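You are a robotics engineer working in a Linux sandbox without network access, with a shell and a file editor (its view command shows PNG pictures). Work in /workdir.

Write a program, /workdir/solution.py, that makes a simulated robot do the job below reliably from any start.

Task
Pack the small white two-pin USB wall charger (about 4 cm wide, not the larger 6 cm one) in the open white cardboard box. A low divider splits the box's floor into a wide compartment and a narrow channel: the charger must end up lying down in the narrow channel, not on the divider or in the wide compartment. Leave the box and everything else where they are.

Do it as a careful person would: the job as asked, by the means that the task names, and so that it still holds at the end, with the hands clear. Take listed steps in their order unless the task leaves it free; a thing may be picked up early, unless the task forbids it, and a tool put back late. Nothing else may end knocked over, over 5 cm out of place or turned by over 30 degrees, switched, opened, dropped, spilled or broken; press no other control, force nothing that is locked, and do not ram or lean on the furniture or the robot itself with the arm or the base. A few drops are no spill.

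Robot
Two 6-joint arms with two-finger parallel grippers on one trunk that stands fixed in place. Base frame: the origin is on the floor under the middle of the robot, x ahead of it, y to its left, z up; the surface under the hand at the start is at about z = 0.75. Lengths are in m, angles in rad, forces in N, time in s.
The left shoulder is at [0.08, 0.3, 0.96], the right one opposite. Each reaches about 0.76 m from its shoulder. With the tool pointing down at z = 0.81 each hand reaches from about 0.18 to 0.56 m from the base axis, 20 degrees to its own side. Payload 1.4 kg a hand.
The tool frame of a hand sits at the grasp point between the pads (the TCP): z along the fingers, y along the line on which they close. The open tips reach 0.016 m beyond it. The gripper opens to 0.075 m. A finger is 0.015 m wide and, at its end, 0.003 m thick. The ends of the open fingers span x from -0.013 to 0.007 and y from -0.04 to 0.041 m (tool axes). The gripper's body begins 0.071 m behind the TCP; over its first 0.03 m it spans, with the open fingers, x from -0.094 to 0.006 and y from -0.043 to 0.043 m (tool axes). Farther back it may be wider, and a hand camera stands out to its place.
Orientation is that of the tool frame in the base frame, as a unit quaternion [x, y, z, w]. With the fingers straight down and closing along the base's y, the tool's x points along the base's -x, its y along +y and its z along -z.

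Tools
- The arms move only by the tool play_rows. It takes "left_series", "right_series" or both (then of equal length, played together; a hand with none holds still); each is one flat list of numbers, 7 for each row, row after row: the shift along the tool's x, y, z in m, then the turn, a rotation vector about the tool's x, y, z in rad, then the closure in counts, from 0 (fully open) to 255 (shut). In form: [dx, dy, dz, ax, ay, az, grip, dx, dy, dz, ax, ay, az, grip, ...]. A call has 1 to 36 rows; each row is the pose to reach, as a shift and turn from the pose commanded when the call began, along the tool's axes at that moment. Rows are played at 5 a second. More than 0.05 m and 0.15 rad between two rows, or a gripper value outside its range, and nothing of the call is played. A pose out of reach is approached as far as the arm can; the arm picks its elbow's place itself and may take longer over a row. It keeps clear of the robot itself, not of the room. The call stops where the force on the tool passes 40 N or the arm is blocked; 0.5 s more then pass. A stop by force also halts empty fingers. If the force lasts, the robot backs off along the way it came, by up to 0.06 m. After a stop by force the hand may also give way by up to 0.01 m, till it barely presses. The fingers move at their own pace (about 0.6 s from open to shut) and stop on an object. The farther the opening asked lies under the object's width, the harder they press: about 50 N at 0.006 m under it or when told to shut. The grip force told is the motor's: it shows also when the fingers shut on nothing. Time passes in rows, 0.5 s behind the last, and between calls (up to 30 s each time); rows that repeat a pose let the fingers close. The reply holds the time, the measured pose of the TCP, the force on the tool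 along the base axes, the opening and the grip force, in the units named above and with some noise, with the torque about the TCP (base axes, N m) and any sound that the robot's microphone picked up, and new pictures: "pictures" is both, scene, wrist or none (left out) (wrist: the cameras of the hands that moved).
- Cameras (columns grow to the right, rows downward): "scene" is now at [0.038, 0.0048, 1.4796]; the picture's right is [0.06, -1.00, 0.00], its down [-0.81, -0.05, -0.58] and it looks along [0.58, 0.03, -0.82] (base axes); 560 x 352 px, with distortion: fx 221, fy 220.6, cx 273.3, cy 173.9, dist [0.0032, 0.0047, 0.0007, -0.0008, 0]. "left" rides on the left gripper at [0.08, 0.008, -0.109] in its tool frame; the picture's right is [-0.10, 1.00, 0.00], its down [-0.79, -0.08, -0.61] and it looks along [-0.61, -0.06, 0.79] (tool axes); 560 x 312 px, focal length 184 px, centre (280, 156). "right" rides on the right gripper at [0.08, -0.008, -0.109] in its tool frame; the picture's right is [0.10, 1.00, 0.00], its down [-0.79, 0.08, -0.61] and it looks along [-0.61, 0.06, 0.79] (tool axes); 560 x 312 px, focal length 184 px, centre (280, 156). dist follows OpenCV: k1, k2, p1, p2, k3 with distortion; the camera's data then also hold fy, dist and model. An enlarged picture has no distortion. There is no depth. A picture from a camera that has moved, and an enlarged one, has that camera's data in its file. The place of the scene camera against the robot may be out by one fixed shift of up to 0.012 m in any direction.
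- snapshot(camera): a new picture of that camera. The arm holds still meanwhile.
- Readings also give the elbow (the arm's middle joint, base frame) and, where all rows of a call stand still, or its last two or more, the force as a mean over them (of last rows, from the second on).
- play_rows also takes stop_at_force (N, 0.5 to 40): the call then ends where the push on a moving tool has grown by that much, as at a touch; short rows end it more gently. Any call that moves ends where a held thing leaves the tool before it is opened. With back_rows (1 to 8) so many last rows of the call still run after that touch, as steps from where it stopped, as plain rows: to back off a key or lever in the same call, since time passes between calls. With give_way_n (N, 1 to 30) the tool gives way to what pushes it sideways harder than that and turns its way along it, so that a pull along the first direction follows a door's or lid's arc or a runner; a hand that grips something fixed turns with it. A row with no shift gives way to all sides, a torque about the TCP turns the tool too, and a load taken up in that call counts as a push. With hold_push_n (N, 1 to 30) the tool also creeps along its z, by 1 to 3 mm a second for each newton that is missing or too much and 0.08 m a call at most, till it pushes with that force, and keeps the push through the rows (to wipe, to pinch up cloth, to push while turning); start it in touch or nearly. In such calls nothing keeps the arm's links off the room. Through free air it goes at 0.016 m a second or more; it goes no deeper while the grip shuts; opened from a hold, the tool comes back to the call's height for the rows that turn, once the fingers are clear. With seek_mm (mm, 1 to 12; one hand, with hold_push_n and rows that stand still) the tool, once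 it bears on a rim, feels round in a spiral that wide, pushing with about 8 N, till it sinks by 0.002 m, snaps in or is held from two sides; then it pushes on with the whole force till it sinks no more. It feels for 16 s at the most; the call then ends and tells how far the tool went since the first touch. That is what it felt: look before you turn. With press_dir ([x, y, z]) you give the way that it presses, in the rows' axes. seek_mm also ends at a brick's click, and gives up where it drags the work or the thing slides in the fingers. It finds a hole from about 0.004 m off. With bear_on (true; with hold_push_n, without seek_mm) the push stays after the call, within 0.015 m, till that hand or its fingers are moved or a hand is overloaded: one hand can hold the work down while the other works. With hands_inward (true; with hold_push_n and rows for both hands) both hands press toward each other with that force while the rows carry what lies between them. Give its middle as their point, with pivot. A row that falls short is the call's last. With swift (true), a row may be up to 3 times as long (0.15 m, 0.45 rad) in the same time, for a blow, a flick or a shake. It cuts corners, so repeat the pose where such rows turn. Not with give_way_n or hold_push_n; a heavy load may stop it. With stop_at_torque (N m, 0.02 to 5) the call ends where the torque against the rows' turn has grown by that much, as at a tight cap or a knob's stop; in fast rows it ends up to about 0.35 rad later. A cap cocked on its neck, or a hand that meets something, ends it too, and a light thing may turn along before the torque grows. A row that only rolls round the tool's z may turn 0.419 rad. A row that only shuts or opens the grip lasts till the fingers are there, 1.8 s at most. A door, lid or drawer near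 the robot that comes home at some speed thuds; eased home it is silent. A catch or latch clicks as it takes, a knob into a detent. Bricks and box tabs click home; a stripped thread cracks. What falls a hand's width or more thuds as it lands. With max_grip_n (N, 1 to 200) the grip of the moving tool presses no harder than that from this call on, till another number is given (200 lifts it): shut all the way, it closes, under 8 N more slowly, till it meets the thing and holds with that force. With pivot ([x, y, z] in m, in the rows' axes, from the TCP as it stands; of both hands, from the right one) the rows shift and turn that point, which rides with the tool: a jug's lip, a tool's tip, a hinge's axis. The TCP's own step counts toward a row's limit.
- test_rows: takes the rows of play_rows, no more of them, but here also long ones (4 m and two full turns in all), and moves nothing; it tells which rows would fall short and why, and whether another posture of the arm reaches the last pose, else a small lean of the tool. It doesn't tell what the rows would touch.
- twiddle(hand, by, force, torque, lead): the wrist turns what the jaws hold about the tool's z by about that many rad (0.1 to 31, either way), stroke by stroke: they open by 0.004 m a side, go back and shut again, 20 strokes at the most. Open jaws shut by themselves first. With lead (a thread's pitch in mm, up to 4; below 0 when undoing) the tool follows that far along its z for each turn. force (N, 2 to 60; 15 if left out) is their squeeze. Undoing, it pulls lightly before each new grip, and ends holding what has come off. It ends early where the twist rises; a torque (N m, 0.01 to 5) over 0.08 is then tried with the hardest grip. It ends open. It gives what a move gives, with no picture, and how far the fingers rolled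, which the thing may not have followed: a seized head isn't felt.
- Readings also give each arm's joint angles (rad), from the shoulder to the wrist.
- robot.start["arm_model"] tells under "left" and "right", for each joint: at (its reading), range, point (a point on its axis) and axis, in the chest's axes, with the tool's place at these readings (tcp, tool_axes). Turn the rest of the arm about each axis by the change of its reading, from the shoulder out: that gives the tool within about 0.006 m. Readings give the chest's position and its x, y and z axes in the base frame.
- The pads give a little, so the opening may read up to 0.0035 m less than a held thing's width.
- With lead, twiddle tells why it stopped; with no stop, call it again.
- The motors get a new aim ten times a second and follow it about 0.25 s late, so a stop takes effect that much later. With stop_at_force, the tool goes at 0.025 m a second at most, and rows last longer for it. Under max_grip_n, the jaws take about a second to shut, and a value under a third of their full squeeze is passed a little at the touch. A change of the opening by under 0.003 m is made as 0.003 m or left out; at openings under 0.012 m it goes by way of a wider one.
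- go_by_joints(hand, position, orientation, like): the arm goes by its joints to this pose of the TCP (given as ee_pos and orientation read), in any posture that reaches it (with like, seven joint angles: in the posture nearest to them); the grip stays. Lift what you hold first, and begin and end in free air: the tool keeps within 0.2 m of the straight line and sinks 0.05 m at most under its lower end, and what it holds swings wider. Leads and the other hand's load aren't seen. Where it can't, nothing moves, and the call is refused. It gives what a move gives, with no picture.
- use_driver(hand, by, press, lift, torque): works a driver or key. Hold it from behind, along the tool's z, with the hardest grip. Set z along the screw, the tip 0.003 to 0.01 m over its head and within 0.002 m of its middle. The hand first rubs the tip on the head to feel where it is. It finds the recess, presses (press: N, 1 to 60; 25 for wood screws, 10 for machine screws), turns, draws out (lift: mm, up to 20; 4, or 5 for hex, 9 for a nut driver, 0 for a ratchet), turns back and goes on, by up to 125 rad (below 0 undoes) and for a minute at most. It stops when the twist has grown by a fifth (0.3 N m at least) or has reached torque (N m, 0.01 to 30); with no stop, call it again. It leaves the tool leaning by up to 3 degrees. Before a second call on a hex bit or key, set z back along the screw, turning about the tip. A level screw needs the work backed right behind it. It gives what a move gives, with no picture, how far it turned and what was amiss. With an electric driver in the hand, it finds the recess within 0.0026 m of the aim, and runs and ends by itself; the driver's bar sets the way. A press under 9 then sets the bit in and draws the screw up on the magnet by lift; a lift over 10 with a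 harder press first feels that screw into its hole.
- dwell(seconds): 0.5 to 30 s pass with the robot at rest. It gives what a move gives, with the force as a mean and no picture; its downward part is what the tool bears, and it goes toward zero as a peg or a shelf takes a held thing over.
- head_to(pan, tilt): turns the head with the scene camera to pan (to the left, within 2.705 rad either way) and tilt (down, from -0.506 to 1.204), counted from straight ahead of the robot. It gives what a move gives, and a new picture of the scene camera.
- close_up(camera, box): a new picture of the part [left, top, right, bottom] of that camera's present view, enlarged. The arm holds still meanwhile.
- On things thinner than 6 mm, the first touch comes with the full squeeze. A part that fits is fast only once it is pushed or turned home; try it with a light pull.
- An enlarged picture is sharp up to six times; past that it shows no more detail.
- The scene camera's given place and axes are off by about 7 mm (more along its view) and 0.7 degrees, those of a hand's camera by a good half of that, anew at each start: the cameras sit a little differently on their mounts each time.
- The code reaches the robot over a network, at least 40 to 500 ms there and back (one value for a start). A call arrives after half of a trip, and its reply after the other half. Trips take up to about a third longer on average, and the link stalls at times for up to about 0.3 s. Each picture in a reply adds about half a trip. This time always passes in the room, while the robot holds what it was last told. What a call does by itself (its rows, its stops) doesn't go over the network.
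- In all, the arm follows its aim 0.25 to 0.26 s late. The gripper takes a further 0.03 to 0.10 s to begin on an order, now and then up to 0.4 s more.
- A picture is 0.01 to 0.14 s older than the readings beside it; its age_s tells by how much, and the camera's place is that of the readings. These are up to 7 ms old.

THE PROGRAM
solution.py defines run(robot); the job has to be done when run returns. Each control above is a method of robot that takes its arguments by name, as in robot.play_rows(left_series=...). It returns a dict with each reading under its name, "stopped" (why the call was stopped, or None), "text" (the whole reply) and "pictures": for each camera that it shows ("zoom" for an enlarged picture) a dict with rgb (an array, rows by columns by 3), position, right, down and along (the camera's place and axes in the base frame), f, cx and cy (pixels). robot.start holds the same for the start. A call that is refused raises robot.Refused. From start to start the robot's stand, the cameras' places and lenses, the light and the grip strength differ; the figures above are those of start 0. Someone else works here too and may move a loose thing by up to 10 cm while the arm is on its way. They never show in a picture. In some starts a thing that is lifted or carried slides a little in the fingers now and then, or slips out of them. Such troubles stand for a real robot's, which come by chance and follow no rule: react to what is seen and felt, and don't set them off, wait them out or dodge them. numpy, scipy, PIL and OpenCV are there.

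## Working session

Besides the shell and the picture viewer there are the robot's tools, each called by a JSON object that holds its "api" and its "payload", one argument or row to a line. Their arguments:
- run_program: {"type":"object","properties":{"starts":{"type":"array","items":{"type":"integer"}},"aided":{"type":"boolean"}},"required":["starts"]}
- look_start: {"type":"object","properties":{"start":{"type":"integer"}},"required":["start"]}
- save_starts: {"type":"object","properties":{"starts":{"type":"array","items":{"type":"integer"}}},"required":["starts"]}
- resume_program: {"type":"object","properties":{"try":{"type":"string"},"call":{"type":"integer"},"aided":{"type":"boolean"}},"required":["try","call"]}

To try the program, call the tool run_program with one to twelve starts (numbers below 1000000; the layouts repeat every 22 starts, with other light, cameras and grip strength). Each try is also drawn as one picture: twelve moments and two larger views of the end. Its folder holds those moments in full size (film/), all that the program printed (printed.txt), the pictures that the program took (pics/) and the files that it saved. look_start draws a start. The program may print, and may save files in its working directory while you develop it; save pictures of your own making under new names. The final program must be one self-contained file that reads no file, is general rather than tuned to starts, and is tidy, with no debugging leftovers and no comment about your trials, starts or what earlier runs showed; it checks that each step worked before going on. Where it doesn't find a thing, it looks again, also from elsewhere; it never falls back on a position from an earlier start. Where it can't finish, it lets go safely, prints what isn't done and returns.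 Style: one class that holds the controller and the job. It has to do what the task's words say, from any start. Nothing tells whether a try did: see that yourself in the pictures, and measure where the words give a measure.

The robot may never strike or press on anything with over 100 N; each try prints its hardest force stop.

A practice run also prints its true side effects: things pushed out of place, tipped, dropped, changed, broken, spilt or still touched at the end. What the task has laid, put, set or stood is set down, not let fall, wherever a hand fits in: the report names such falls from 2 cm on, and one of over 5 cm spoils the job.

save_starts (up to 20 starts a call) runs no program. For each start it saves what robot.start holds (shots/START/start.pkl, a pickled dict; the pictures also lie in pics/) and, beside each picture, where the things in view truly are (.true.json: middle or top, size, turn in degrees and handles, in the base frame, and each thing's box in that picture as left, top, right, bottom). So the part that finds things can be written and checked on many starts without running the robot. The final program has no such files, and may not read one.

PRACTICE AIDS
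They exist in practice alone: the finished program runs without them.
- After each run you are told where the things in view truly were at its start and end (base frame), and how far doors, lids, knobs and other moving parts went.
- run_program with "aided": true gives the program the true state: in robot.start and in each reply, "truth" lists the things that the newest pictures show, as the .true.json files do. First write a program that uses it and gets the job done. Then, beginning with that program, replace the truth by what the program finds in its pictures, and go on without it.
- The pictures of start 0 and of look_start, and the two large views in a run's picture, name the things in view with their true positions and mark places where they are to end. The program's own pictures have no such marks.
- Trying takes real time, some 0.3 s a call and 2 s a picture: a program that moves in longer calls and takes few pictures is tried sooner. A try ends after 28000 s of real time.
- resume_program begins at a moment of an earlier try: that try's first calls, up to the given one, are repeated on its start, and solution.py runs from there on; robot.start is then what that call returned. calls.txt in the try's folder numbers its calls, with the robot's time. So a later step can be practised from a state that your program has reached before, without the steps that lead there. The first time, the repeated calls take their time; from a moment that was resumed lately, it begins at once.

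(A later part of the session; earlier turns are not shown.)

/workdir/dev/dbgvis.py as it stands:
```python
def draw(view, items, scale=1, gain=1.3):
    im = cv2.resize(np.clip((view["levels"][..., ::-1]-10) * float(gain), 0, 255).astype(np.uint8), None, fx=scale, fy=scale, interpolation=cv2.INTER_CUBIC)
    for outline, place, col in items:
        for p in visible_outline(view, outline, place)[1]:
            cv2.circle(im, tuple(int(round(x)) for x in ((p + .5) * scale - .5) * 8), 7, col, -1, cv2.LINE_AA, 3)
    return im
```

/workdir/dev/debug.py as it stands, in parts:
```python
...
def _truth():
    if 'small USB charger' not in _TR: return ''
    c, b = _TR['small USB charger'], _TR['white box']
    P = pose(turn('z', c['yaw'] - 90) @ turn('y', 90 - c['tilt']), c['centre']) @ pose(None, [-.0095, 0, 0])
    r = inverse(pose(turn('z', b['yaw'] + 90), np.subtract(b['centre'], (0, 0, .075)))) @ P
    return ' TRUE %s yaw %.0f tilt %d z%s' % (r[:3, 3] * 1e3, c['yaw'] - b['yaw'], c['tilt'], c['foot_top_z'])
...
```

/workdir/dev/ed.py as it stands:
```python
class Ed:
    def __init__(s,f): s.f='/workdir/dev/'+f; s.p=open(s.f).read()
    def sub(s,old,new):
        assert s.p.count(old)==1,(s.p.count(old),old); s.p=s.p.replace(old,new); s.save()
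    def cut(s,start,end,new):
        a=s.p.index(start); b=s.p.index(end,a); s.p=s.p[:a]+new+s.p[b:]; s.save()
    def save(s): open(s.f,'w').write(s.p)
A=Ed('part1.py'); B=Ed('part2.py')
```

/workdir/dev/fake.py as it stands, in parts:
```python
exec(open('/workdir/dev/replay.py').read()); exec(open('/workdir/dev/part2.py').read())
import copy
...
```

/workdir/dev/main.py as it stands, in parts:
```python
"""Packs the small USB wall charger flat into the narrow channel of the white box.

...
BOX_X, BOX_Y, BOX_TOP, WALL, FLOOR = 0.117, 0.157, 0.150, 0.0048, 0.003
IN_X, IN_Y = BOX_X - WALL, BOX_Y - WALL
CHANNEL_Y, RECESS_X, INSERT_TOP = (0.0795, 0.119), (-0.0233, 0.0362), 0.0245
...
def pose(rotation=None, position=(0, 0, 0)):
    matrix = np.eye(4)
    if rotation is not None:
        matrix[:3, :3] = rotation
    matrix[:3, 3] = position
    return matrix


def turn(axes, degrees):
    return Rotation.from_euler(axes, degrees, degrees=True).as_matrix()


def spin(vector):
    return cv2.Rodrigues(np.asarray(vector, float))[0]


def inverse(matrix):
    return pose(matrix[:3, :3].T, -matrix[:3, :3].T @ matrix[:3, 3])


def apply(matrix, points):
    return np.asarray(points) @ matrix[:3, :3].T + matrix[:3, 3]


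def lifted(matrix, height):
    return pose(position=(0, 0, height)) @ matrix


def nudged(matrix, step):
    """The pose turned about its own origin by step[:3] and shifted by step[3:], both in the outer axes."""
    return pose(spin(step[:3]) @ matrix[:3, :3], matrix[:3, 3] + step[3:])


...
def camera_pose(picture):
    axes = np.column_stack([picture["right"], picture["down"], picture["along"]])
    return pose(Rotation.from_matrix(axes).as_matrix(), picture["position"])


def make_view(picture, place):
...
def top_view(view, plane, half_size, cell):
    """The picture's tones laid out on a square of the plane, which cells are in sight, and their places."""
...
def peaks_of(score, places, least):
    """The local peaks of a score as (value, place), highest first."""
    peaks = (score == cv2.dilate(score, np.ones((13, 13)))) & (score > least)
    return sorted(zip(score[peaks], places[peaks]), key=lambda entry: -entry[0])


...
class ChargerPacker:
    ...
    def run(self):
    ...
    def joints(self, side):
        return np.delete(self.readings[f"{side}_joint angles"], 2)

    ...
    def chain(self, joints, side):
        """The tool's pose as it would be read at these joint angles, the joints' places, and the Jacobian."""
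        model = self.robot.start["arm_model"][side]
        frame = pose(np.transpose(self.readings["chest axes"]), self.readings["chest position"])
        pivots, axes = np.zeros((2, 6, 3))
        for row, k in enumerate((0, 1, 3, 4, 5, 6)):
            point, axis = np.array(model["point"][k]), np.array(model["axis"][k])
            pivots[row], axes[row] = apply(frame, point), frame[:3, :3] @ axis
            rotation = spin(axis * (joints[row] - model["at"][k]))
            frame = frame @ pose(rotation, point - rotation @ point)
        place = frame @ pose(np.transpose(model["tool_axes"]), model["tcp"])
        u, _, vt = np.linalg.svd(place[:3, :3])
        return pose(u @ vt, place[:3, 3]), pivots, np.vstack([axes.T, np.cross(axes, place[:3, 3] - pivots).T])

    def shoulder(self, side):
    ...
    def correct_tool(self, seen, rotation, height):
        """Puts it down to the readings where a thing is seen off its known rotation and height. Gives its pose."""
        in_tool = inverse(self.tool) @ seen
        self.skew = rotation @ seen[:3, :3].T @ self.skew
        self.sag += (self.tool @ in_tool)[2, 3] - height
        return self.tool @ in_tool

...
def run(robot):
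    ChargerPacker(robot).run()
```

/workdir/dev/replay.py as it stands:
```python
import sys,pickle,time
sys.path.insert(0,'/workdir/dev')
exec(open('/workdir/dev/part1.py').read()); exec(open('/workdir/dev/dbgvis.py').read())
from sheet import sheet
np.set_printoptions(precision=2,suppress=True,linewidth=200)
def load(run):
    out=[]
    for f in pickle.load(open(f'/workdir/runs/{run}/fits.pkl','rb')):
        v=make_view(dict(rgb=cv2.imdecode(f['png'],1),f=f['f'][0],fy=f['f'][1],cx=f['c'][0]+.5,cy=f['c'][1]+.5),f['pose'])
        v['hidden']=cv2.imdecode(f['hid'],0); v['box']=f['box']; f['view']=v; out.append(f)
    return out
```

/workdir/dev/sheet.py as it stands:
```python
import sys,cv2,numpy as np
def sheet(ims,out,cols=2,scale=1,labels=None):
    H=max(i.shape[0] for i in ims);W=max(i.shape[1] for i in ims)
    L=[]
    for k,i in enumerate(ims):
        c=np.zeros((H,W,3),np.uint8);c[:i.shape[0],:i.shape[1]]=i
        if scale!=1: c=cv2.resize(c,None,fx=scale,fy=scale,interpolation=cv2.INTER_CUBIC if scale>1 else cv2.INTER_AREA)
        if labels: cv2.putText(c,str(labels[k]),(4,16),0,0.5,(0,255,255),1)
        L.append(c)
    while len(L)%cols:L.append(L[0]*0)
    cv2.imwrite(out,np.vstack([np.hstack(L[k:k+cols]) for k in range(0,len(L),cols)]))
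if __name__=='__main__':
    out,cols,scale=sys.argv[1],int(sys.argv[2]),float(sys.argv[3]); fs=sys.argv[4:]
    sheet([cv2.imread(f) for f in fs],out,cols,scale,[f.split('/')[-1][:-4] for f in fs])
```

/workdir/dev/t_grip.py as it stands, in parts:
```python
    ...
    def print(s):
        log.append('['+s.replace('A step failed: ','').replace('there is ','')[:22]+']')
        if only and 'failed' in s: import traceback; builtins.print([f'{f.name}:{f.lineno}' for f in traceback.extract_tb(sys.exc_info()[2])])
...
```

```bash
cd /workdir && sed -n '/DROP/,$p' runs/015_start31/dbg.txt | grep -v "^  fit" | grep -v " rows 1 " | cut -c1-140 | awk 'NR<32 || /!!/ || /rows [0-9][0-9]/' | head -75
```

```text
DROP -0.14794243748206326
t38.2 rows 2 [558.  -67.5 967.4] F [-6.6, -0.9, -2.5] w 0.0572 0.2  ['heard: thud']
t39.8 rows 2 [558.5 -67.1 965.9] F [3.4, 0.5, 2.3] w 0.0 39.1  
> stand_clear
> travel
t45.9 rows 20 [ 337.4 -300.6  886. ] F [-0.4, -1.5, 1.2] w 0.0 39.5  
    miss [0.6 0.3 0.2][-0.8  1.9 -4.2]
t47.5 rows 2 [ 336.9 -299.7  884.8] F [-1.4, 0.2, 2.0] w 0.075 0.1  
> find_box
> find_charger
> travel
t69.8 rows 19 [558.8 -88.7 965.3] F [-7.6, -4.8, -2.7] w 0.075 0.0  
    miss [-0.   0.1 -0.2][ 0.1  1.1 -0.1]
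< find_charger cpu 21.1
> choose_grip
> pick
t83.9 rows 2 [558.3 -87.8 965.7] F [-5.2, -3.4, -1.3] w 0.054 0.0  
> travel
t88.0 rows 14 [570.1 -84.  967.8] F [-7.9, -1.5, -1.1] w 0.054 0.1  
    miss [-0.1 -0.4 -0.1][ 0.1 -0.4  2.6]
t91.5 rows 9 [571.6 -41.2 840.9] F [1.0, -0.1, 2.1] w 0.054 0.1  
    miss [ 0.  -0.2  0.2][-0.3  0.4  1.8]
t95.0 rows 3 [575.3 -36.5 807.7] F [0.0, -0.4, 0.0] w 0.054 0.1  
    miss [ 0.  -0.1  0. ][ 0.1 -0.5  0.7]
    settled [ 0.  -0.1  0. ][ 0.1 -0.5  0.7]
t97.3 rows 2 [578.1 -36.8 790.4] F [-7.9, -2.2, 2.9] w 0.054 0.1  
    miss [ 0.1 -0.5 -0.2][ 2.4 -1.   3.4]
    settled [ 0.7 -1.4 -0.1][2.7 2.3 2.9]
    settled [ 0.4 -1.3 -0.2][1.8 1.4 2.7]
    settled [ 0.7 -1.4 -0.6][1.5 1.3 2.5]
    settled [ 0.7 -1.4 -0.3][1.4 2.6 2.8]
!! pick RuntimeError('the fingers did not line up with the charger')
t124.0 rows 22 [ 335.4 -301.6  894.9] F [-1.3, -0.7, 1.8] w 0.054 0.1  
t147.0 rows 19 [558.1 -89.6 962.1] F [-11.6, -7.9, -5.1] w 0.075 0.0  
t163.4 rows 12 [571.5 -84.6 963.3] F [6.1, 0.1, 2.5] w 0.054 0.0  
!! pick RuntimeError('the fingers did not line up with the charger')
t205.8 rows 21 [ 331.9 -302.8  895.4] F [-1.1, -0.5, 2.0] w 0.054 0.1  
t227.9 rows 19 [559.3 -90.7 958.8] F [-11.0, -5.8, -3.2] w 0.075 0.0  
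t245.4 rows 21 [574.  -86.3 959.2] F [-6.2, -1.0, -1.4] w 0.054 0.0  
!! pick RuntimeError('the fingers did not line up with the charger')
t288.2 rows 21 [ 330.3 -299.8  897. ] F [-2.8, -1.9, 1.1] w 0.054 0.0  
t310.2 rows 19 [559.3 -91.5 957.4] F [-10.0, -6.3, -3.2] w 0.075 0.1  
t325.7 rows 10 [570.5 -53.5 950.5] F [0.9, -0.3, -0.6] w 0.054 0.2  
t370.4 rows 21 [311.3 -51.7 865.4] F [-0.3, -1.4, 1.0] w 0.0397 50.5  ["right hand out of reach, approached as far as the arm can: row 19 (r
!! move RuntimeError('the arm stopped (short of its goal)')
!! travel RuntimeError('the arm stopped (short of its goal)')
!! lay_on_table RuntimeError('the arm stopped (short of its goal)')
!! move RuntimeError('the arm stopped (short of its goal)')
!! travel RuntimeError('the arm stopped (short of its goal)')
!! lay_on_table RuntimeError('the arm stopped (short of its goal)')
!! move RuntimeError('the arm stopped (short of its goal)')
!! travel RuntimeError('the arm stopped (short of its goal)')
!! lay_on_table RuntimeError('the arm stopped (short of its goal)')
!! move RuntimeError('the arm stopped (short of its goal)')
!! travel RuntimeError('the arm stopped (short of its goal)')
!! lay_on_table RuntimeError('the arm stopped (short of its goal)')
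!! move RuntimeError('the arm stopped (short of its goal)')
!! travel RuntimeError('the arm stopped (short of its goal)')
!! lay_on_table RuntimeError('the arm stopped (short of its goal)')
!! move RuntimeError('the arm stopped (short of its goal)')
!! travel RuntimeError('the arm stopped (short of its goal)')
!! lay_on_table RuntimeError('the arm stopped (short of its goal)')
!! move RuntimeError('the arm stopped (short of its goal)')
!! travel RuntimeError('the arm stopped (short of its goal)')
!! lay_on_table RuntimeError('the arm stopped (short of its goal)')
!! move RuntimeError('the arm stopped (short of its goal)')
!! travel RuntimeError('the arm stopped (short of its goal)')
!! lay_on_table RuntimeError('the arm stopped (short of its goal)')
!! move RuntimeError('the arm stopped (short of its goal)')
!! settle RuntimeError('the arm stopped (short of its goal)')
t410.4 rows 10 [ 335.2 -303.8  892. ] F [-2.9, 0.5, -1.4] w 0.0391 47.2  
```

```bash
cd /workdir && sed -n '/^t370.4/,$p' runs/015_start31/dbg.txt | grep "^t" | cut -c1-700 | head -3; grep -h "short" runs/015_start26/dbg.txt | cut -c1-600 | head -2; grep -B8 -m1 "short of" runs/015_start26/dbg.txt | cut -c1-200;  sed -n '/^t95.0/,/^t124/p' runs/015_start31/dbg.txt | grep fit | cut -c1-200 | sed -n '1~2p'; python3 - <<'E'
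import pickle,numpy as np
np.set_printoptions(precision=2,suppress=True)
for s,a,b in ((31,365,380),):
  for r in pickle.load(open(f'/workdir/runs/015_start{s}/joints.pkl','rb')):
    if a<r['t']<b: print(r['t'],r['before'],r['after'],r['want'] and r['want'][0])
E
```

```text
t370.4 rows 21 [311.3 -51.7 865.4] F [-0.3, -1.4, 1.0] w 0.0397 50.5  ["right hand out of reach, approached as far as the arm can: row 19 (row 19: the arm would meet the robot's body; short by 0.023 m and 0.0 rad)"]
t372.3 rows 5 [291.1 -45.6 966.4] F [0.9, -0.8, -2.9] w 0.0397 50.2  
t377.4 rows 6 [312.3 -51.4 872.9] F [-1.2, 0.5, 1.9] w 0.0397 50.1  ["right hand out of reach, approached as far as the arm can: row 4 (row 4: the arm would meet the robot's body; short by 0.032 m and 0.017 rad)"]
t149.0 rows 4 [323.7  53.6 772.2] F [2.7, 2.6, -2.3] w 0.0577 0.0  ["right hand out of reach, approached as far as the arm can: row 2 (row 2: the arm would meet the robot's body; short by 0.008 m and 0.0 rad)"]
!! move RuntimeError('the arm stopped (short of its goal)')
t141.4 rows 1 [335.5  54.6 772.7] F [-0.8, -1.1, 3.1] w 0.0418 46.9  
t142.4 rows 1 [335.7  57.3 772.8] F [-1.8, -5.1, 0.7] w 0.0418 47.3  
t143.5 rows 1 [335.9  54.6 772.8] F [-2.0, -6.6, 0.6] w 0.0418 46.8  
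t144.5 rows 1 [336.7  56.2 772.6] F [-1.5, -6.1, 0.9] w 0.0418 46.8  
t145.5 rows 1 [336.   56.3 772.3] F [-1.8, -4.0, 1.0] w 0.0418 47.1  
    settled [-3.6  0.7 -2.3][-2.5 -0.7 -3.9]
t147.8 rows 2 [336.9  55.6 772.2] F [-0.1, -0.3, 0.0] w 0.0577 0.0  
t149.0 rows 4 [323.7  53.6 772.2] F [2.7, 2.6, -2.3] w 0.0577 0.0  ["right hand out of reach, approached as far as the arm can: row 2 (row 2: the arm would meet the robot's body; short by 0.008 m and 
!! move RuntimeError('the arm stopped (short of its goal)')
  fit 19 cha 0.97 [ 0.1  0.2 -0.1][0.5 0.2 0. ] inbox [ 10.3 116.5  19.5] [  -0.9  -12.7 -114.3] TRUE [  0.2 101.1  19.9] yaw 244 tilt 103 z[0.754, 0.79]
  fit 20 cha 0.99 [ 0.7 -0.4  0.4][ 0.  -0.1 -0.1] inbox [ 10.4 116.4  19.4] [  -0.9  -11.9 -113.8] TRUE [  0.2 101.1  19.9] yaw 244 tilt 103 z[0.754, 0.79]
  fit 21 cha 0.96 [ 0.2 -0.1  0.3][ 0.9 -1.3 -0. ] inbox [ 11.3 115.1  19.4] [  -0.9  -11.8 -113.6] TRUE [  0.2 101.1  19.9] yaw 244 tilt 103 z[0.754, 0.79]
  fit 22 cha 0.98 [ 0.1 -0.1 -0.3][ 0.5 -1.5 -0.2] inbox [ 11.8 113.6  19.2] [  -0.8  -11.6 -113.9] TRUE [  0.2 101.1  19.9] yaw 244 tilt 103 z[0.754, 0.79]
  fit 23 cha 0.96 [0.  0.  0.2][ 0.1 -0.4  0. ] inbox [ 12.  113.1  19.2] [  -0.8  -11.6 -113.7] TRUE [  0.2 101.1  19.9] yaw 244 tilt 103 z[0.754, 0.79]
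370.4 [ 0.34  0.94  1.46 -0.01  0.99 -0.31] [ 0.99  0.06  2.46 -0.04  2.23  0.84] [ 0.97  0.27  2.57 -0.46  2.22  0.78]
372.3 [ 0.99  0.06  2.46 -0.04  2.23  0.84] [ 1.07 -0.15  2.19  0.48  2.27  0.91] [ 1.07 -0.15  2.18  0.49  2.27  0.91]
377.4 [ 1.07 -0.15  2.19  0.48  2.27  0.91] [ 1.    0.02  2.49 -0.11  2.24  0.8 ] [ 0.97  0.27  2.6  -0.54  2.22  0.75]
379.0 [ 1.    0.02  2.49 -0.11  2.24  0.8 ] [ 1.07 -0.17  2.23  0.41  2.28  0.87] [ 1.08 -0.18  2.23  0.4   2.29  0.88]
```

```bash
cd /workdir && sed -n '/DROP/,$p' runs/015_start32/dbg.txt | grep -v " rows 1 " | cut -c1-170 | sed -n 14,62p; grep -n "box 0\.[0-6]\|!!" runs/015_start32/dbg.txt | cut -c1-100 | head -20; ls runs/015_start29/fit0[12]* | head -30
```

```text
t70.2 rows 19 [564.3  -5.8 955.2] F [-7.8, -5.6, -2.1] w 0.0749 0.1  
    miss [-0.3  0.2  0. ][-0.5  1.3 -2.3]
  fit 14 box 0.98 [-0.4  0.2  0.3][  2.  -15.9   0.1] 
> travel
t89.6 rows 3 [566.2 -51.3 953. ] F [12.5, 7.6, 3.9] w 0.0749 0.1  
    miss [ 0.1  0.1 -0.1][ 0.3 -0.5 -4.3]
  fit 17 box 0.99 [ 0.6 -0.7 -0.7][ 2.7 -2.   0.9] 
< find_charger cpu 36.0
> choose_grip
> stand_clear
> travel
t105.0 rows 19 [ 336.1 -299.8  883.2] F [-2.9, -1.0, 1.4] w 0.0749 0.1  
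    miss [ 0. -0.  0.][0.  0.6 0.6]
> stand_clear
< choose_grip cpu 4.1
> drag
t114.6 rows 2 [ 335.8 -299.3  882.2] F [0.1, -0.8, 1.3] w 0.0 42.7  
> travel
t118.8 rows 16 [575.2  -7.8 962.3] F [-13.4, -7.8, -4.4] w 0.0 42.2  
    miss [-0.1  0.5 -0.1][-1.8  0.3  2.3]
  fit 19 box 0.92 [0.8 1.8 0.4][-8.6  6.1 -3.4] 
t122.0 rows 7 [583.5  30.7 855.4] F [-12.4, -6.6, 0.0] w 0.0 42.0  
    miss [ 0.3 -0.7  0.2][0.5 1.4 5.2]
  fit 20 box 0.91 [-0.2  0.1 -0.1][-1.1  0.7  2.3] 
t124.7 rows 4 [582.2  45.5 817. ] F [-13.4, -7.1, -0.9] w 0.0 42.5  
    miss [0.2 0.2 0.1][-3.4  0.6  2.6]
    settled [ 0.8 -1.3 -0.2][1.5 1.4 0.5]
t132.2 rows 8 [571.8  44.7 829.3] F [-3.2, -3.1, -2.6] w 0.0 42.8  
    miss [-0.2  0.4  0.1][-0.2 -0.1 -2.1]
< drag cpu 7.5
> stand_clear
> travel
t137.7 rows 21 [ 336.9 -299.6  882.3] F [0.3, -0.7, 2.1] w 0.0 42.3  
    miss [ 0.2 -0.1  0. ][ 0.8  0.8 -0.7]
t139.3 rows 2 [ 336.8 -299.2  882.5] F [1.3, -0.4, 1.5] w 0.0749 0.1  
> find_box
  fit 21 box 0.99 [-0.1  0.   0.1][-0.4 13.9  0.9] 
  fit 21 box 0.75 [-0.1 -0.   0. ][ 0.3 14.1  0. ] 
> find_charger
> travel
t160.9 rows 19 [563.9  -8.8 960.7] F [-4.1, -2.1, 0.4] w 0.0749 0.0  
    miss [-0.1  0.1  0.1][-0.1 -1.4  2.1]
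  fit 25 box 0.98 [-0.5  0.4 -0.1][  1.7 -16.3  -1.2] 
> travel
t178.6 rows 3 [567.3 -50.7 956.3] F [1.1, 0.8, 0.7] w 0.0749 0.0  
    miss [ 0.  -0.1 -0. ][ 1.3  0.3 -0.8]
  fit 28 box 0.97 [ 0.4 -0.3 -0.7][ 0.7 -2.8 -0.6] 
< find_charger cpu 34.4
> choose_grip
313:  fit 84 box 0.52 [-5.  -2.9  2.5][ 29.8 -29.7 -33.3] 
314:  fit 84 box 0.52 [-5.  -3.1  2.5][ 29.3 -27.6 -36.1] 
315:!! find_charger RuntimeError('the box is not where it was')
321:  fit 85 box 0.44 [ 0.   0.1 -0.5][ 1.6 14.8 -4. ] 
322:  fit 85 box 0.44 [ 0.   0.1 -0.5][ 1.6 14.8 -4. ] 
323:  fit 85 box 0.39 [ 0.1 -0.1 -0.4][10.1  4.4 -4.7] 
324:  fit 85 box 0.35 [ 0.1  1.2 -0.5][-2.2  4.7 -7.9] 
325:  fit 85 box 0.38 [0.2 1.5 1.6][ 0.7  4.  -9.1] 
326:  fit 85 box 0.34 [-0.   0.   0.7][13.7  3.6 -9.5] 
327:  fit 85 box 0.36 [ 0.3 -0.4 -0.7][  5.6 -10.   -5. ] 
328:  fit 85 box 0.41 [-0.2 -0.4 -0.8][-1.2 -8.3  4.1] 
329:  fit 85 box 0.31 [-0.2  0.2  0.2][20.4 11.  -6.6] 
330:  fit 85 box 0.41 [-0.  -0.1  0.5][ 26.3  19.8 -15.7] 
331:  fit 85 box 0.38 [-0.   0.2  0.4][15.6 30.4 -7.9] 
332:  fit 85 box 0.40 [ 0.  -0.   0.3][11.9  1.8 -2.1] 
333:  fit 85 box 0.32 [-0.4  0.3  1.5][  9.5 -21.  -16.6] 
334:  fit 85 box 0.38 [-0.2 -0.   2.7][  8.  -16.  -12.6] 
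335:  fit 86 box 0.45 [ 0.1  0.2 -0.6][ 0.3 18.4 -9.7] 
336:  fit 86 box 0.45 [ 0.1  0.2 -0.6][ 0.3 18.4 -9.7] 
337:  fit 86 box 0.42 [-0.4 -0.3 -0.2][7.2 0.2 3.8] 
runs/015_start29/fit010_cha.jpg
runs/015_start29/fit011_cha.jpg
runs/015_start29/fit012_cha.jpg
runs/015_start29/fit013_box.jpg
runs/015_start29/fit014_cha.jpg
runs/015_start29/fit015_cha.jpg
runs/015_start29/fit016_box.jpg
runs/015_start29/fit017_cha.jpg
runs/015_start29/fit018_cha.jpg
runs/015_start29/fit019_box.jpg
runs/015_start29/fit020_cha.jpg
runs/015_start29/fit021_cha.jpg
runs/015_start29/fit022_cha.jpg
runs/015_start29/fit023_cha.jpg
runs/015_start29/fit024_cha.jpg
runs/015_start29/fit025_cha.jpg
runs/015_start29/fit026_cha.jpg
runs/015_start29/fit027_cha.jpg
runs/015_start29/fit028_box.jpg
runs/015_start29/fit029_cha.jpg
```

```bash
cd /workdir && cat > dev/show.py <<'E'
import sys,glob,cv2
sys.path.insert(0,'/workdir/dev')
from sheet import sheet
ims=[]
for a in sys.argv[1:]:
    if 'start' in a: run=a; continue
    for f in sorted(glob.glob('/workdir/runs/%s/fit%03d_*.jpg'%(run,int(a)))):
        im=cv2.imread(f); cv2.putText(im,run[9:]+' '+a,(4,18),0,.6,(0,255,255),2); ims.append(im)
sheet(ims,'/tmp/s.png',3,.8)
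E
python3 dev/show.py 015_start29 13 14 15 16 17 015_start32 14 15 16 84 85 015_start25 14 15; sed -n 303,313p runs/015_start32/dbg.txt | cut -c1-150
```

```text
  fit 77 box 0.91 [-0.1  1.1  0.1][ 1.5 12.3  3.3] 
  fit 77 box 0.77 [-0.2  1.2  0.2][ 1.9 12.   2. ] 
> find_charger
> travel
t599.0 rows 23 [567.6  -8.4 960.9] F [-7.5, -4.9, -2.6] w 0.0745 0.0  
    miss [-0.1  0.   0.1][-0.2 -1.2 -0.5]
  fit 81 box 0.73 [ 0.2  1.  -0.4][  6.9 -17.1 -21.2] 
> travel
t615.2 rows 4 [578.7 -52.  985. ] F [8.3, 4.3, 2.4] w 0.0745 0.0  
    miss [ 0.   0.8 -0. ][ 0.1  0.4 -0.6]
  fit 84 box 0.52 [-5.  -2.9  2.5][ 29.8 -29.7 -33.3] 
```

View /tmp/s.png

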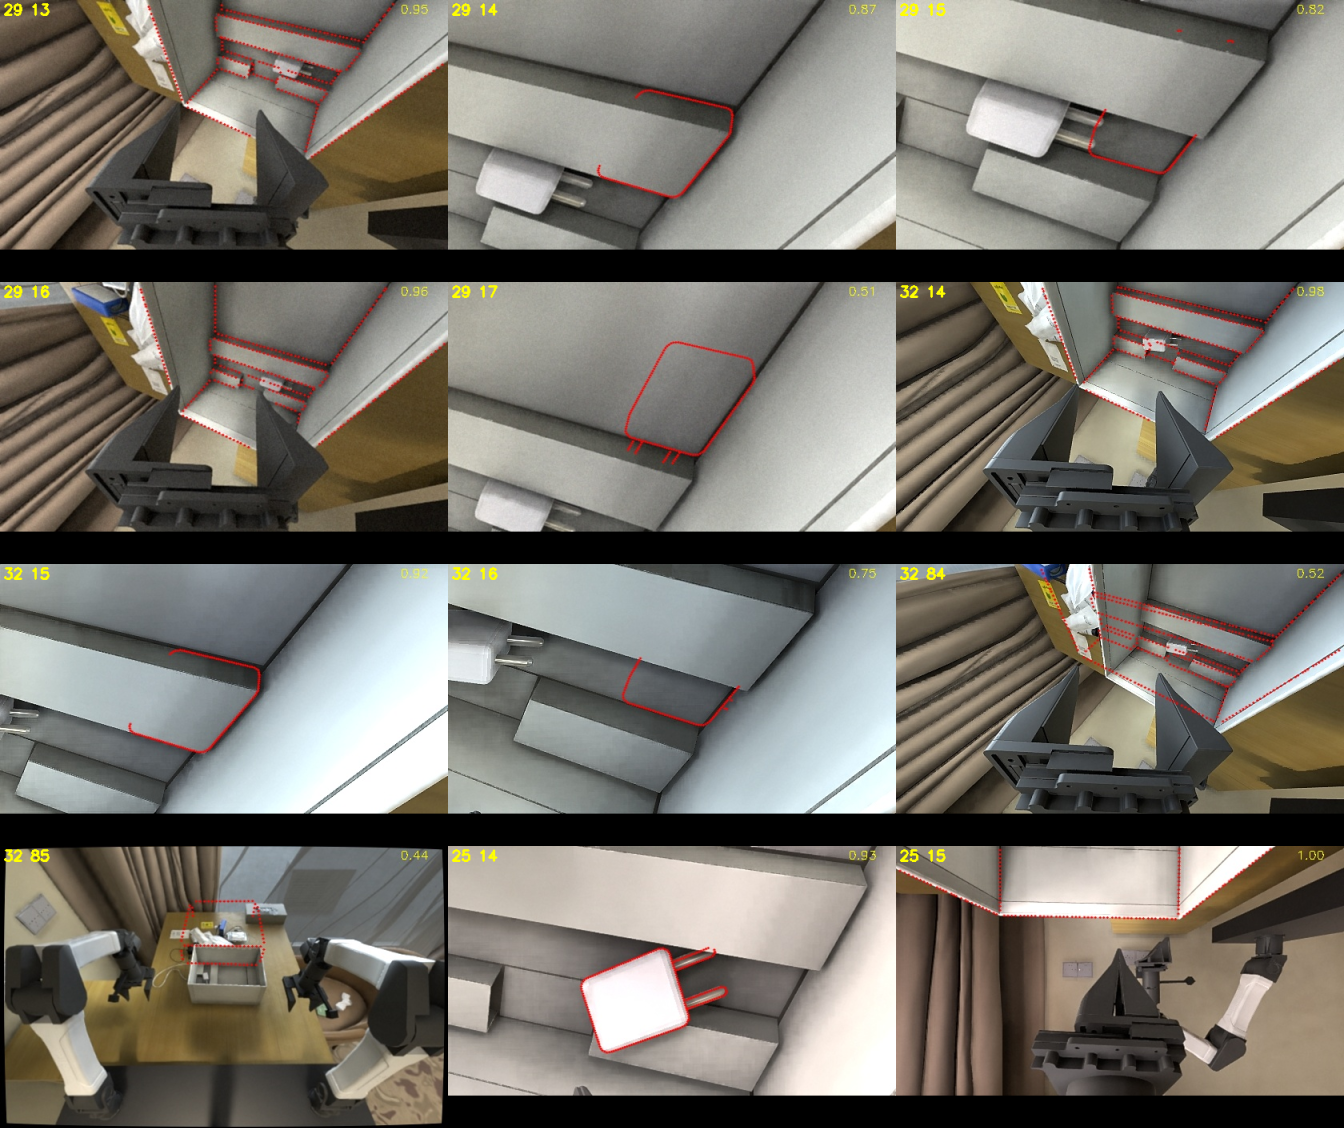

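```bash
cd /workdir && python3 - <<'E'
import pickle,numpy as np
for r in ('015_start32','014_start109'):
    F=pickle.load(open(f'/workdir/runs/{r}/fits.pkl','rb'))
    print(r,' '.join('%d:%.0e'%(f['id'],abs(np.linalg.det(f['pose'])-1)) for f in F if f['name']=='box'))
E
```

```text
015_start32 3:2e-16 9:1e-15 10:2e-16 14:6e-16 17:2e-16 19:4e-16 20:7e-15 21:0e+00 25:3e-14 28:1e-13 30:9e-16 31:2e-12 32:9e-14 36:7e-12 39:3e-11 42:1e-15 43:4e-10 44:2e-11 48:2e-09 51:7e-09 54:1e-16 55:9e-08 56:5e-09 60:4e-07 63:1e-16 64:5e-06 65:1e-06 69:2e-05 72:9e-05 75:2e-16 76:1e-03 77:7e-05 81:5e-03 84:2e-02 85:2e-02 86:2e-02 87:2e-02 88:2e-02 89:2e-02 90:2e-02
014_start109 3:0e+00 10:2e-15 11:1e-15 13:2e-15 15:4e-15 17:1e-14 19:5e-14 21:2e-13 22:9e-13 24:9e-16
```

```bash
cd /workdir && python3 - <<'E'
exec(open('/workdir/dev/ed.py').read())
A.sub('''def inverse(matrix):''','''def pure(rotation):
    """The rotation freed of rounding errors."""
    u, _, vt = np.linalg.svd(rotation)
    return u @ vt


def inverse(matrix):''')
A.sub('pose(Rotation.from_matrix(axes).as_matrix(), picture["position"])','pose(pure(axes), picture["position"])')
B.sub("""        place = frame @ pose(np.transpose(model["tool_axes"]), model["tcp"])
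        u, _, vt = np.linalg.svd(place[:3, :3])
        return pose(u @ vt, place[:3, 3]), pivots, np.vstack([axes.T, np.cross(axes, place[:3, 3] - pivots).T])
""","""        place = pose(pure(frame[:3, :3] @ np.transpose(model["tool_axes"])), apply(frame, model["tcp"]))
        return place, pivots, np.vstack([axes.T, np.cross(axes, place[:3, 3] - pivots).T])
""")
B.sub("self.skew = rotation @ seen[:3, :3].T @ self.skew","self.skew = pure(rotation @ seen[:3, :3].T @ self.skew)")
A.sub("    return pose(spin(step[:3]) @ matrix[:3, :3], matrix[:3, 3] + step[3:])","    return pose(pure(spin(step[:3]) @ matrix[:3, :3]), matrix[:3, 3] + step[3:])")
E
cat > dev/mk_busy.py <<'E'
exec(open('/workdir/dev/replay.py').read())
import glob,os
D=[]
for d in sorted(glob.glob('/workdir/runs/01[235-9]_*')):
    run=os.path.basename(d); F=pickle.load(open(d+'/fits.pkl','rb')); seen=[]
    for f,g in zip(F,F[1:]):
        if f['name']!='box' or f['pivot'] is None or g['name']!='cha' or f['share']<.8: continue
        if not (abs(g['sigma'][2]-np.radians(18))<1e-6 or g['sigma'][3]<.0002): continue
        T=g['truth']
        if 'small USB charger' not in T: continue
        c,b=T['small USB charger'],T['white box']
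        r=apply(inverse(pose(turn('z',b['yaw']+90),np.subtract(b['centre'],(0,0,.075)))),c['centre'])
        key=np.r_[r,f['pose'][:3,3]]
        if r[2]>.06 or any(np.abs(key-k).max()<.012 for k in seen): continue
        seen.append(key); f['rel']=r; f['run']=run; D.append(f)
pickle.dump(D,open('/tmp/busy.pkl','wb')); print(len(D))
E
python3 dev/mk_busy.py
cat > /tmp/b.py <<'E'
exec(open('/workdir/dev/replay.py').read())
D=pickle.load(open('/tmp/busy.pkl','rb')); ims=[]
for f in D[::2]:
    v=make_view(dict(rgb=cv2.imdecode(f['png'],1),f=f['f'][0],fy=f['f'][1],cx=f['c'][0]+.5,cy=f['c'][1]+.5),f['pose']); v['hidden']=cv2.imdecode(f['hid'],0); box=f['place']
    t,seen,pl=top_view(v,lifted(box,INSERT_TOP),BOX_Y,.002)
    ins=np.all(np.abs(apply(inverse(box),pl)[...,:2])<(IN_X,IN_Y),-1)&seen
    L=np.clip((t[...,0]-np.median(t[...,0][ins]))*180+128,0,255)*ins; Bl=np.clip((cv2.blur(t[...,1],(3,3))-np.median(t[...,1][ins]))*1500+128,0,255)*ins
    im=np.hstack([L[:,20:-20],Bl[:,20:-20]]).astype(np.uint8); im=cv2.cvtColor(im,cv2.COLOR_GRAY2BGR)
    cv2.circle(im,(int((f['rel'][0]+BOX_Y)/.002)-20,int((f['rel'][1]+BOX_Y)/.002)),2,(0,0,255),-1); ims.append(im)
while len(ims)%5: ims.append(ims[0]*0)
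cv2.imwrite('/tmp/s.png',np.vstack([np.hstack(ims[i:i+5]) for i in range(0,len(ims),5)]))
E
python3 /tmp/b.py
```

```text
35
```

View /tmp/s.png

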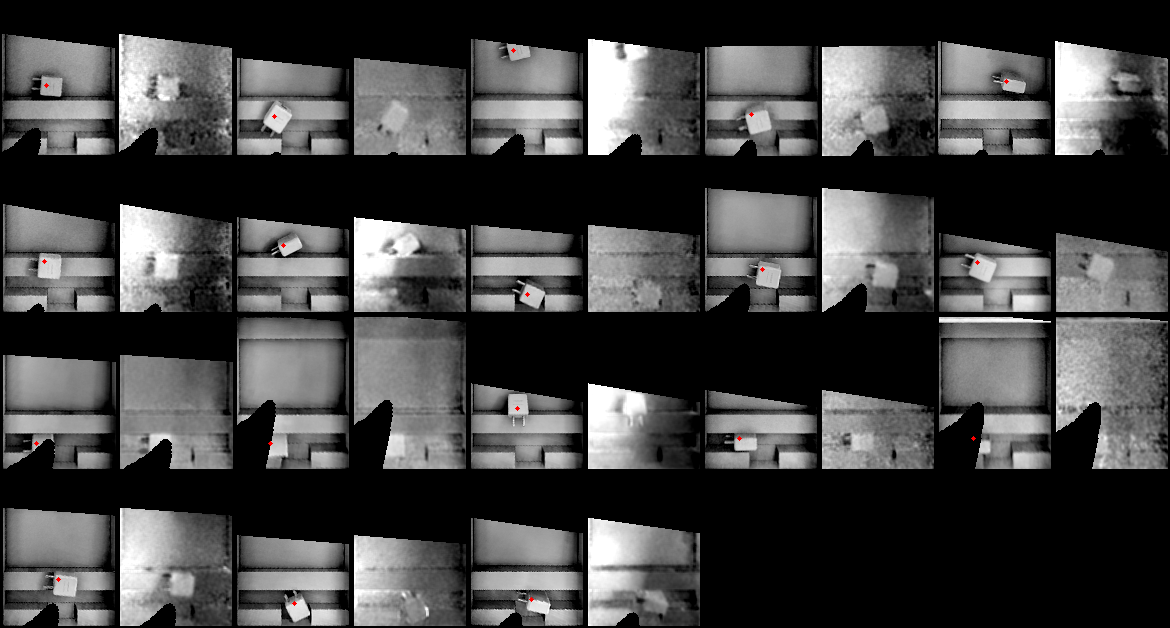

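```bash
cd /workdir && cat > dev/t_busy.py <<'E'
exec(open('/workdir/dev/replay.py').read())
def odd_spots(view, box, cell=0.003):
    """Places inside the box that are paler than the rest of their strip along the channel, clearest first."""
    tones, seen, places = top_view(view, lifted(box, INSERT_TOP + 0.008), BOX_Y, cell)
    seen &= np.all(np.abs(apply(inverse(box), places)[..., :2]) < (IN_X - cell, IN_Y - cell), axis=-1)
    whiteness = np.ma.array(tones[..., 0] + 2 * tones[..., 1], mask=~seen)
    excess = (whiteness - np.ma.median(whiteness, axis=1, keepdims=True)).filled(0).clip(min=0)
    return [place for _, place in peaks_of(cv2.GaussianBlur(excess, (0, 0), 0.012 / cell), places, 0.02)]
for f in pickle.load(open('/tmp/busy.pkl','rb')):
    v=make_view(dict(rgb=cv2.imdecode(f['png'],1),f=f['f'][0],fy=f['f'][1],cx=f['c'][0]+.5,cy=f['c'][1]+.5),f['pose']); v['hidden']=cv2.imdecode(f['hid'],0); box=f['place']
    d=lambda S:[int(1e3*np.linalg.norm((apply(inverse(box),s)-f['rel'])[:2])) for s in S[:3]]
    print(f['run'],f['id'],(f['rel']*1e3).round(),d(odd_spots(v,box)))
E
python3 dev/t_busy.py
```

```text
012_start12 9 [-25.  15.  15.] [10, 90, 138]
012_start12 11 [-25.  15.  15.] [12, 87, 139]
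012_start14 9 [-36.  75.  37.] [8, 89]
012_start14 11 [-36.  75.  37.] [17, 134, 104]
012_start15 9 [-26. -55.  15.] [7, 154, 201]
012_start15 11 [-26. -55.  15.] [7, 197, 156]
012_start16 9 [-18.  72.  37.] [19, 125, 57]
012_start16 11 [-18.  72.  37.] [20, 145, 90]
012_start17 9 [25.  5. 23.] [90, 148, 92]
012_start17 11 [25.  5. 23.] [92, 93, 105]
012_start18 10 [-29.  52.  37.] [9, 69, 85]
012_start18 12 [-29.  52.  37.] [21, 121, 110]
013_start19 13 [-17.  20.  23.] [7, 44, 80]
013_start20 17 [  2. 117.  15.] [14, 88, 143]
013_start20 23 [  2. 117.  15.] [13, 76, 121]
013_start21 14 [10. 70. 37.] [19, 78, 68]
013_start22 14 [ 3. 68. 37.] [20, 67, 136]
013_start23 13 [-47.  23.  23.] [9, 90, 88]
013_start24 13 [-35.  53.  37.] [61, 75]
015_start25 13 [-47. 104.  30.] [9, 103, 91]
015_start25 21 [-43. 103.  26.] [11, 56, 98]
015_start25 24 [-43. 103.  26.] [27, 99, 164]
015_start25 27 [-43. 103.  26.] [15, 102, 182]
015_start26 13 [  1. 107.  22.] [4, 61, 87]
015_start27 13 [-19.  32.  32.] [5, 71, 99]
015_start28 14 [ -0. 116.  23.] [5, 48]
015_start29 13 [-43.  93.  23.] [15, 102, 98]
015_start29 16 [-43.  93.  23.] [13, 102, 106]
015_start29 19 [-43.  93.  23.] [27, 100, 109]
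015_start29 126 [-43.  93.  23.] [14, 98, 79]
015_start30 14 [-0. 60. 37.] [23, 123, 65]
015_start31 14 [  4. 109.  22.] [4, 59, 77]
015_start31 28 [  4. 108.  22.] [3, 85, 68]
015_start32 14 [ 11. 100.  23.] [9, 71, 76]
015_start32 17 [ 11. 100.  23.] [10, 71, 72]
```

```bash
cd /workdir && cat > dev/t_busy.py <<'E'
exec(open('/workdir/dev/replay.py').read())
def odd_spots(view, box, cell=0.003, B=1):
    tones, seen, places = top_view(view, lifted(box, INSERT_TOP + 0.008), BOX_Y, cell)
    seen &= np.all(np.abs(apply(inverse(box), places)[..., :2]) < (IN_X - cell, IN_Y - cell), axis=-1)
    whiteness = np.ma.array(tones[..., 0] + B * tones[..., 1], mask=~seen)
    excess = (whiteness - np.ma.median(whiteness, axis=1, keepdims=True)).filled(0)
    patches = cv2.morphologyEx(cv2.blur(excess,(3,1)), cv2.MORPH_TOPHAT, np.ones((1, round(0.07 / cell))))
    return [place for _, place in peaks_of(cv2.GaussianBlur(patches * seen, (0, 0), 0.012 / cell), places, 0.02)]
out={B:[] for B in (0,1,2,3)}
for f in pickle.load(open('/tmp/busy.pkl','rb')):
    v=make_view(dict(rgb=cv2.imdecode(f['png'],1),f=f['f'][0],fy=f['f'][1],cx=f['c'][0]+.5,cy=f['c'][1]+.5),f['pose']); v['hidden']=cv2.imdecode(f['hid'],0); box=f['place']
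    d=lambda S:[int(1e3*np.linalg.norm((apply(inverse(box),s)-f['rel'])[:2])) for s in S[:2]]
    for B in out:
        r=d(odd_spots(v,box,B=B)); out[B].append(r[0] if r[0]<30 else r)
for B in out: print(B,out[B])
E
python3 dev/t_busy.py
```

```text
0 [[140, 13], 12, [106, 6], [105, 17], [197, 47], [198, 11], 19, 20, [121, 15], 14, [112, 9], [110, 61], [127, 7], 9, 10, [72, 19], 20, [146, 9], [117, 73], 9, [103, 11], [101, 27], [101, 15], 6, [119, 5], 10, [104, 15], [103, 13], [102, 27], [105, 17], [89, 21], 6, 5, 12, 13]
1 [[137, 10], 12, [106, 6], [105, 17], [196, 10], [195, 11], 17, 17, [121, 12], 11, [112, 9], [110, 58], [127, 7], 9, 9, [72, 16], 18, 9, [117, 15], 9, [103, 11], [101, 27], [101, 15], 6, 5, 10, [104, 15], [103, 13], [102, 27], [105, 16], [87, 19], 6, 5, 12, 13]
2 [10, 12, [106, 6], [105, 17], [196, 10], [195, 11], 17, 17, 12, 11, [112, 9], [110, 19], 7, 9, 9, [72, 14], 18, 9, [115, 15], 9, [103, 11], [101, 27], [101, 15], 6, 5, 10, [104, 15], [103, 13], [102, 27], [105, 13], [87, 19], 6, 5, 12, 13]
3 [11, 12, [106, 6], [105, 17], [196, 10], [195, 11], 13, 15, 12, 8, 9, 17, 7, 9, 9, 14, 15, 9, [115, 15], 9, [103, 14], [101, 27], [101, 15], 6, 5, 10, [103, 12], [103, 13], [102, 27], [105, 13], [87, 19], 6, 5, 12, 13]
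```

```bash
cd /workdir && sed -i 's/^    patches = .*/    patches = excess.clip(min=0) if M==0 else np.minimum(excess.clip(min=0), cv2.morphologyEx(cv2.blur(excess,(3,1)), cv2.MORPH_TOPHAT, np.ones((1, round(0.07 \/ cell))))) if M==1 else np.abs(excess)/; 1a M=int(sys.argv[1])' dev/t_busy.py; for m in 0 1 2; do python3 dev/t_busy.py $m; done
```

```text
0 [14, 12, 11, 20, [154, 198], [198, 92], 19, 20, [84, 93], [95, 83], [53, 113], [53, 112], 7, 14, 13, 19, 20, 9, [63, 75], 9, 8, 27, 15, 4, 2, 5, 15, 15, [100, 27], 17, 26, 4, 3, 9, 10]
1 [10, 12, 11, 17, [154, 198], [198, 10], 19, 20, [87, 89], [89, 92], 10, 23, 7, 14, 13, 19, 20, 9, [61, 75], 9, 11, 27, 15, 4, 5, 5, 15, 13, [100, 27], 17, 26, 4, 3, 9, 10]
2 [10, 12, 8, 17, 7, 7, 19, 20, [90, 148], [92, 93], 9, 21, 7, 14, 13, 19, 20, 9, [61, 75], 9, 11, 27, 15, 4, 5, 5, 15, 13, 27, 14, 23, 4, 3, 9, 10]
3 [10, 12, 8, 17, 8, 7, 15, 20, [93, 150], [92, 118], 10, 19, 7, 14, 13, 17, 20, 9, [61, 75], 9, 11, 27, 15, 4, 5, 5, 13, 13, 24, 14, 21, 4, 3, 9, 9]
0 [13, 12, 8, 17, [198, 157], [198, 10], 19, 20, [96, 12], [95, 122], 10, [53, 112], 7, 14, 13, 19, 20, 9, [117, 66], 9, 11, 27, 15, 4, 5, 7, 15, 13, [100, 27], 13, 23, 3, 3, 9, 10]
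1 [10, 12, 8, 17, [198, 157], [198, 10], 19, 20, [93, 147], [92, 103], 10, 21, 7, 14, 13, 17, 20, 9, [117, 66], 9, 11, 27, 15, 4, 5, 6, 15, 13, [100, 27], 13, 23, 3, 3, 9, 10]
2 [10, 12, 8, 17, 7, 7, 19, 17, [92, 153], [93, 105], 9, 21, 7, 14, 13, 17, 20, 9, [115, 19], 9, 11, 27, 15, 4, 5, 6, 15, 13, [100, 27], 13, 21, 3, 3, 9, 10]
3 [10, 12, 6, 15, 8, 7, 15, 17, [91, 120], [93, 109], 10, 17, 7, 14, 13, 17, 20, 9, [115, 17], 9, 11, 27, 15, 4, 5, 6, 12, 13, 27, 13, 21, 3, 3, 9, 9]
0 [8, 6, [143, 11], [140, 128], [154, 196], [184, 197], 19, 20, [68, 110], [105, 67], [133, 129], [139, 124], 3, [145, 13], [134, 12], 19, 20, 7, [63, 60], 6, [160, 138], [157, 135], [165, 15], 0, 4, 10, [135, 13], [134, 13], [222, 134], [136, 15], [109, 26], 0, 3, 11, 10]
1 [8, 6, [143, 11], [140, 128], [138, 186], [184, 135], 19, 20, [68, 110], [67, 105], [129, 128], [157, 133], [132, 3], [145, 13], [134, 94], 19, 20, 7, [63, 23], 6, [159, 137], [157, 135], [163, 15], 0, 4, 10, [135, 13], [134, 177], [218, 134], [136, 11], [109, 98], 0, 3, 11, 12]
2 [11, 6, [140, 131], [139, 128], [138, 186], [137, 184], 18, 20, [68, 108], [67, 92], [130, 125], [155, 124], [132, 3], [145, 95], [134, 94], 19, 20, 7, [63, 23], 6, [159, 137], [157, 135], [163, 15], 0, [126, 6], 10, [138, 13], [134, 13], [215, 137], [136, 11], [107, 98], 0, 1, 11, 12]
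3 [8, 9, [140, 131], [139, 131], [137, 186], [137, 184], 15, 20, [65, 108], [64, 92], [130, 126], [155, 21], [132, 3], [145, 92], [134, 94], 17, 20, 7, [61, 20], 6, [159, 137], [157, 138], [163, 136], 2, [127, 6], [137, 98], 13, [137, 13], [137, 213], [136, 11], [109, 99], 2, 1, 13, 12]
```

```bash
cd /workdir && cat > dev/t_busy.py <<'E'
exec(open('/workdir/dev/replay.py').read())
def odd_spots(view, box, cell=0.003, B=1):
    tones, seen, places = top_view(view, lifted(box, INSERT_TOP + 0.008), BOX_Y, cell)
    seen &= np.all(np.abs(apply(inverse(box), places)[..., :2]) < (IN_X - 3*cell, IN_Y - cell), axis=-1)
    whiteness = np.ma.array(tones[..., 0] + 2 * tones[..., 1], mask=~seen)
    excess = (whiteness - np.ma.median(whiteness, axis=1, keepdims=True)).filled(0).clip(0, B[1])
    steps = (np.abs(np.gradient(cv2.blur(tones[..., 0],(1,2)), axis=1)) - .01).clip(0, .05) * seen
    a, b = (cv2.GaussianBlur(m, (0, 0), 0.015 / cell) for m in (excess, steps))
    return [place for _, place in peaks_of((a + B[0]) * b, places, 0)]
out={B:[] for B in ((0,1),(0,.15),(.02,.15),(.1,.15),(9,1))}
for f in pickle.load(open('/tmp/busy.pkl','rb')):
    v=make_view(dict(rgb=cv2.imdecode(f['png'],1),f=f['f'][0],fy=f['f'][1],cx=f['c'][0]+.5,cy=f['c'][1]+.5),f['pose']); v['hidden']=cv2.imdecode(f['hid'],0); box=f['place']
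    d=lambda S:[int(1e3*np.linalg.norm((apply(inverse(box),s)-f['rel'])[:2])) for s in S[:2]]
    for B in out:
        r=d(odd_spots(v,box,B=B)); out[B].append(r[0] if r[0]<30 else r)
for B in out: print(B,out[B])
E
python3 dev/t_busy.py
```

```text
(0, 1) [3, 6, 7, 26, 6, 5, 15, 26, [111, 106], [100, 116], 5, [42, 129], 3, 13, 14, 13, 24, 3, [48, 114], 2, 12, [30, 90], 24, 6, 13, 6, 25, 2, [33, 91], 21, 25, 6, 4, 7, 8]
(0, 0.15) [[117, 142], 3, 9, [30, 132], [35, 163], [201, 9], 13, [32, 157], [106, 114], [141, 95], 6, [49, 129], [36, 94], 10, 12, [37, 84], 9, 0, [44, 118], 4, [81, 108], [116, 36], [113, 25], 9, 18, 14, [115, 33], [114, 6], [118, 39], [113, 88], [34, 44], 7, 7, 3, 5]
(0.02, 0.15) [[118, 144], 4, 13, [30, 120], [32, 202], [202, 14], 13, [32, 36], [106, 115], [141, 95], 9, [52, 127], [30, 98], 12, 12, [39, 13], 9, 2, [44, 117], 7, [114, 78], [119, 87], [113, 26], 9, 21, 14, [114, 87], [117, 125], [118, 39], [116, 85], [36, 40], 6, 7, 5, 8]
(0.1, 0.15) [[144, 13], 11, 17, [33, 122], [205, 23], 20, 15, [35, 45], [32, 118], [107, 144], 17, [57, 78], 20, 16, 16, [45, 13], 13, 8, [47, 122], 12, [120, 75], [124, 80], [119, 29], 7, 27, 12, [119, 81], [123, 137], [123, 79], [120, 79], 13, 9, 7, 12, 14]
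(9, 1) [[135, 23], [108, 20], [132, 120], [137, 120], [127, 193], [129, 183], [127, 105], [57, 123], [110, 21], [104, 20], [118, 117], [119, 115], [126, 103], [135, 81], [83, 123], [78, 19], [100, 19], [129, 149], [126, 14], [132, 154], [128, 156], [152, 126], [156, 127], [81, 15], [123, 27], [125, 84], [123, 76], [151, 125], [210, 162], [127, 19], [95, 89], 17, [81, 117], [72, 17], [72, 128]]
```

```bash
cd /workdir && cat > dev/boxmoves.py <<'E'
import pickle,sys,numpy as np
for r in sys.argv[1:]:
    last=None;out=[]
    for f in pickle.load(open(f'/workdir/runs/{r}/fits.pkl','rb')):
        t=f['truth']
        if 'white box' not in t: continue
        c=t['small USB charger']; k=(tuple(t['white box']['centre'][:2]),)
        if k!=last: out.append('%d:%s'%(f['id'],k[0]))
        last=k
    print(r,' '.join(out))
E
python3 dev/boxmoves.py 015_start26 015_start31 013_start19; sed -n '/fit 15 /,/lay_on/p' runs/015_start26/dbg.txt | cut -c1-175 | uniq -w 14; grep -A12 "> drag" runs/015_start32/dbg.txt | grep -B1 -A1 settled | cut -c1-120 | head -12; python3 - <<'E'
import pickle
for r in ('015_start32','015_start25'):
  last=None
  for f in pickle.load(open(f'/workdir/runs/{r}/fits.pkl','rb'))[8:]:
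    c=f['truth']['small USB charger']; k=(c['centre'],c['yaw'],c['foot_top_z'])
    if k!=last and f['id']<45: print(r,f['id'],k)
    last=k
E
```

```text
015_start26 1:(0.562, -0.05) 20:(0.566, -0.045) 21:(0.569, -0.042) 22:(0.569, -0.041)
015_start31 1:(0.562, -0.15) 65:(0.562, -0.151) 66:(0.561, -0.153) 67:(0.559, -0.155)
013_start19 1:(0.562, -0.1) 9:(0.563, -0.1) 20:(0.564, -0.097)
015_start32 9 ([0.561, 0.001, 0.943], -93.0, [0.923, 0.963])
015_start32 10 ([0.578, 0.049, 0.773], -173.0, [0.754, 0.792])
015_start32 21 ([0.572, 0.048, 0.773], -171.0, [0.754, 0.792])
015_start25 9 ([0.52, -0.044, 0.78], 125.0, [0.752, 0.808])
015_start25 17 ([0.525, -0.045, 0.776], 83.0, [0.754, 0.798])
```

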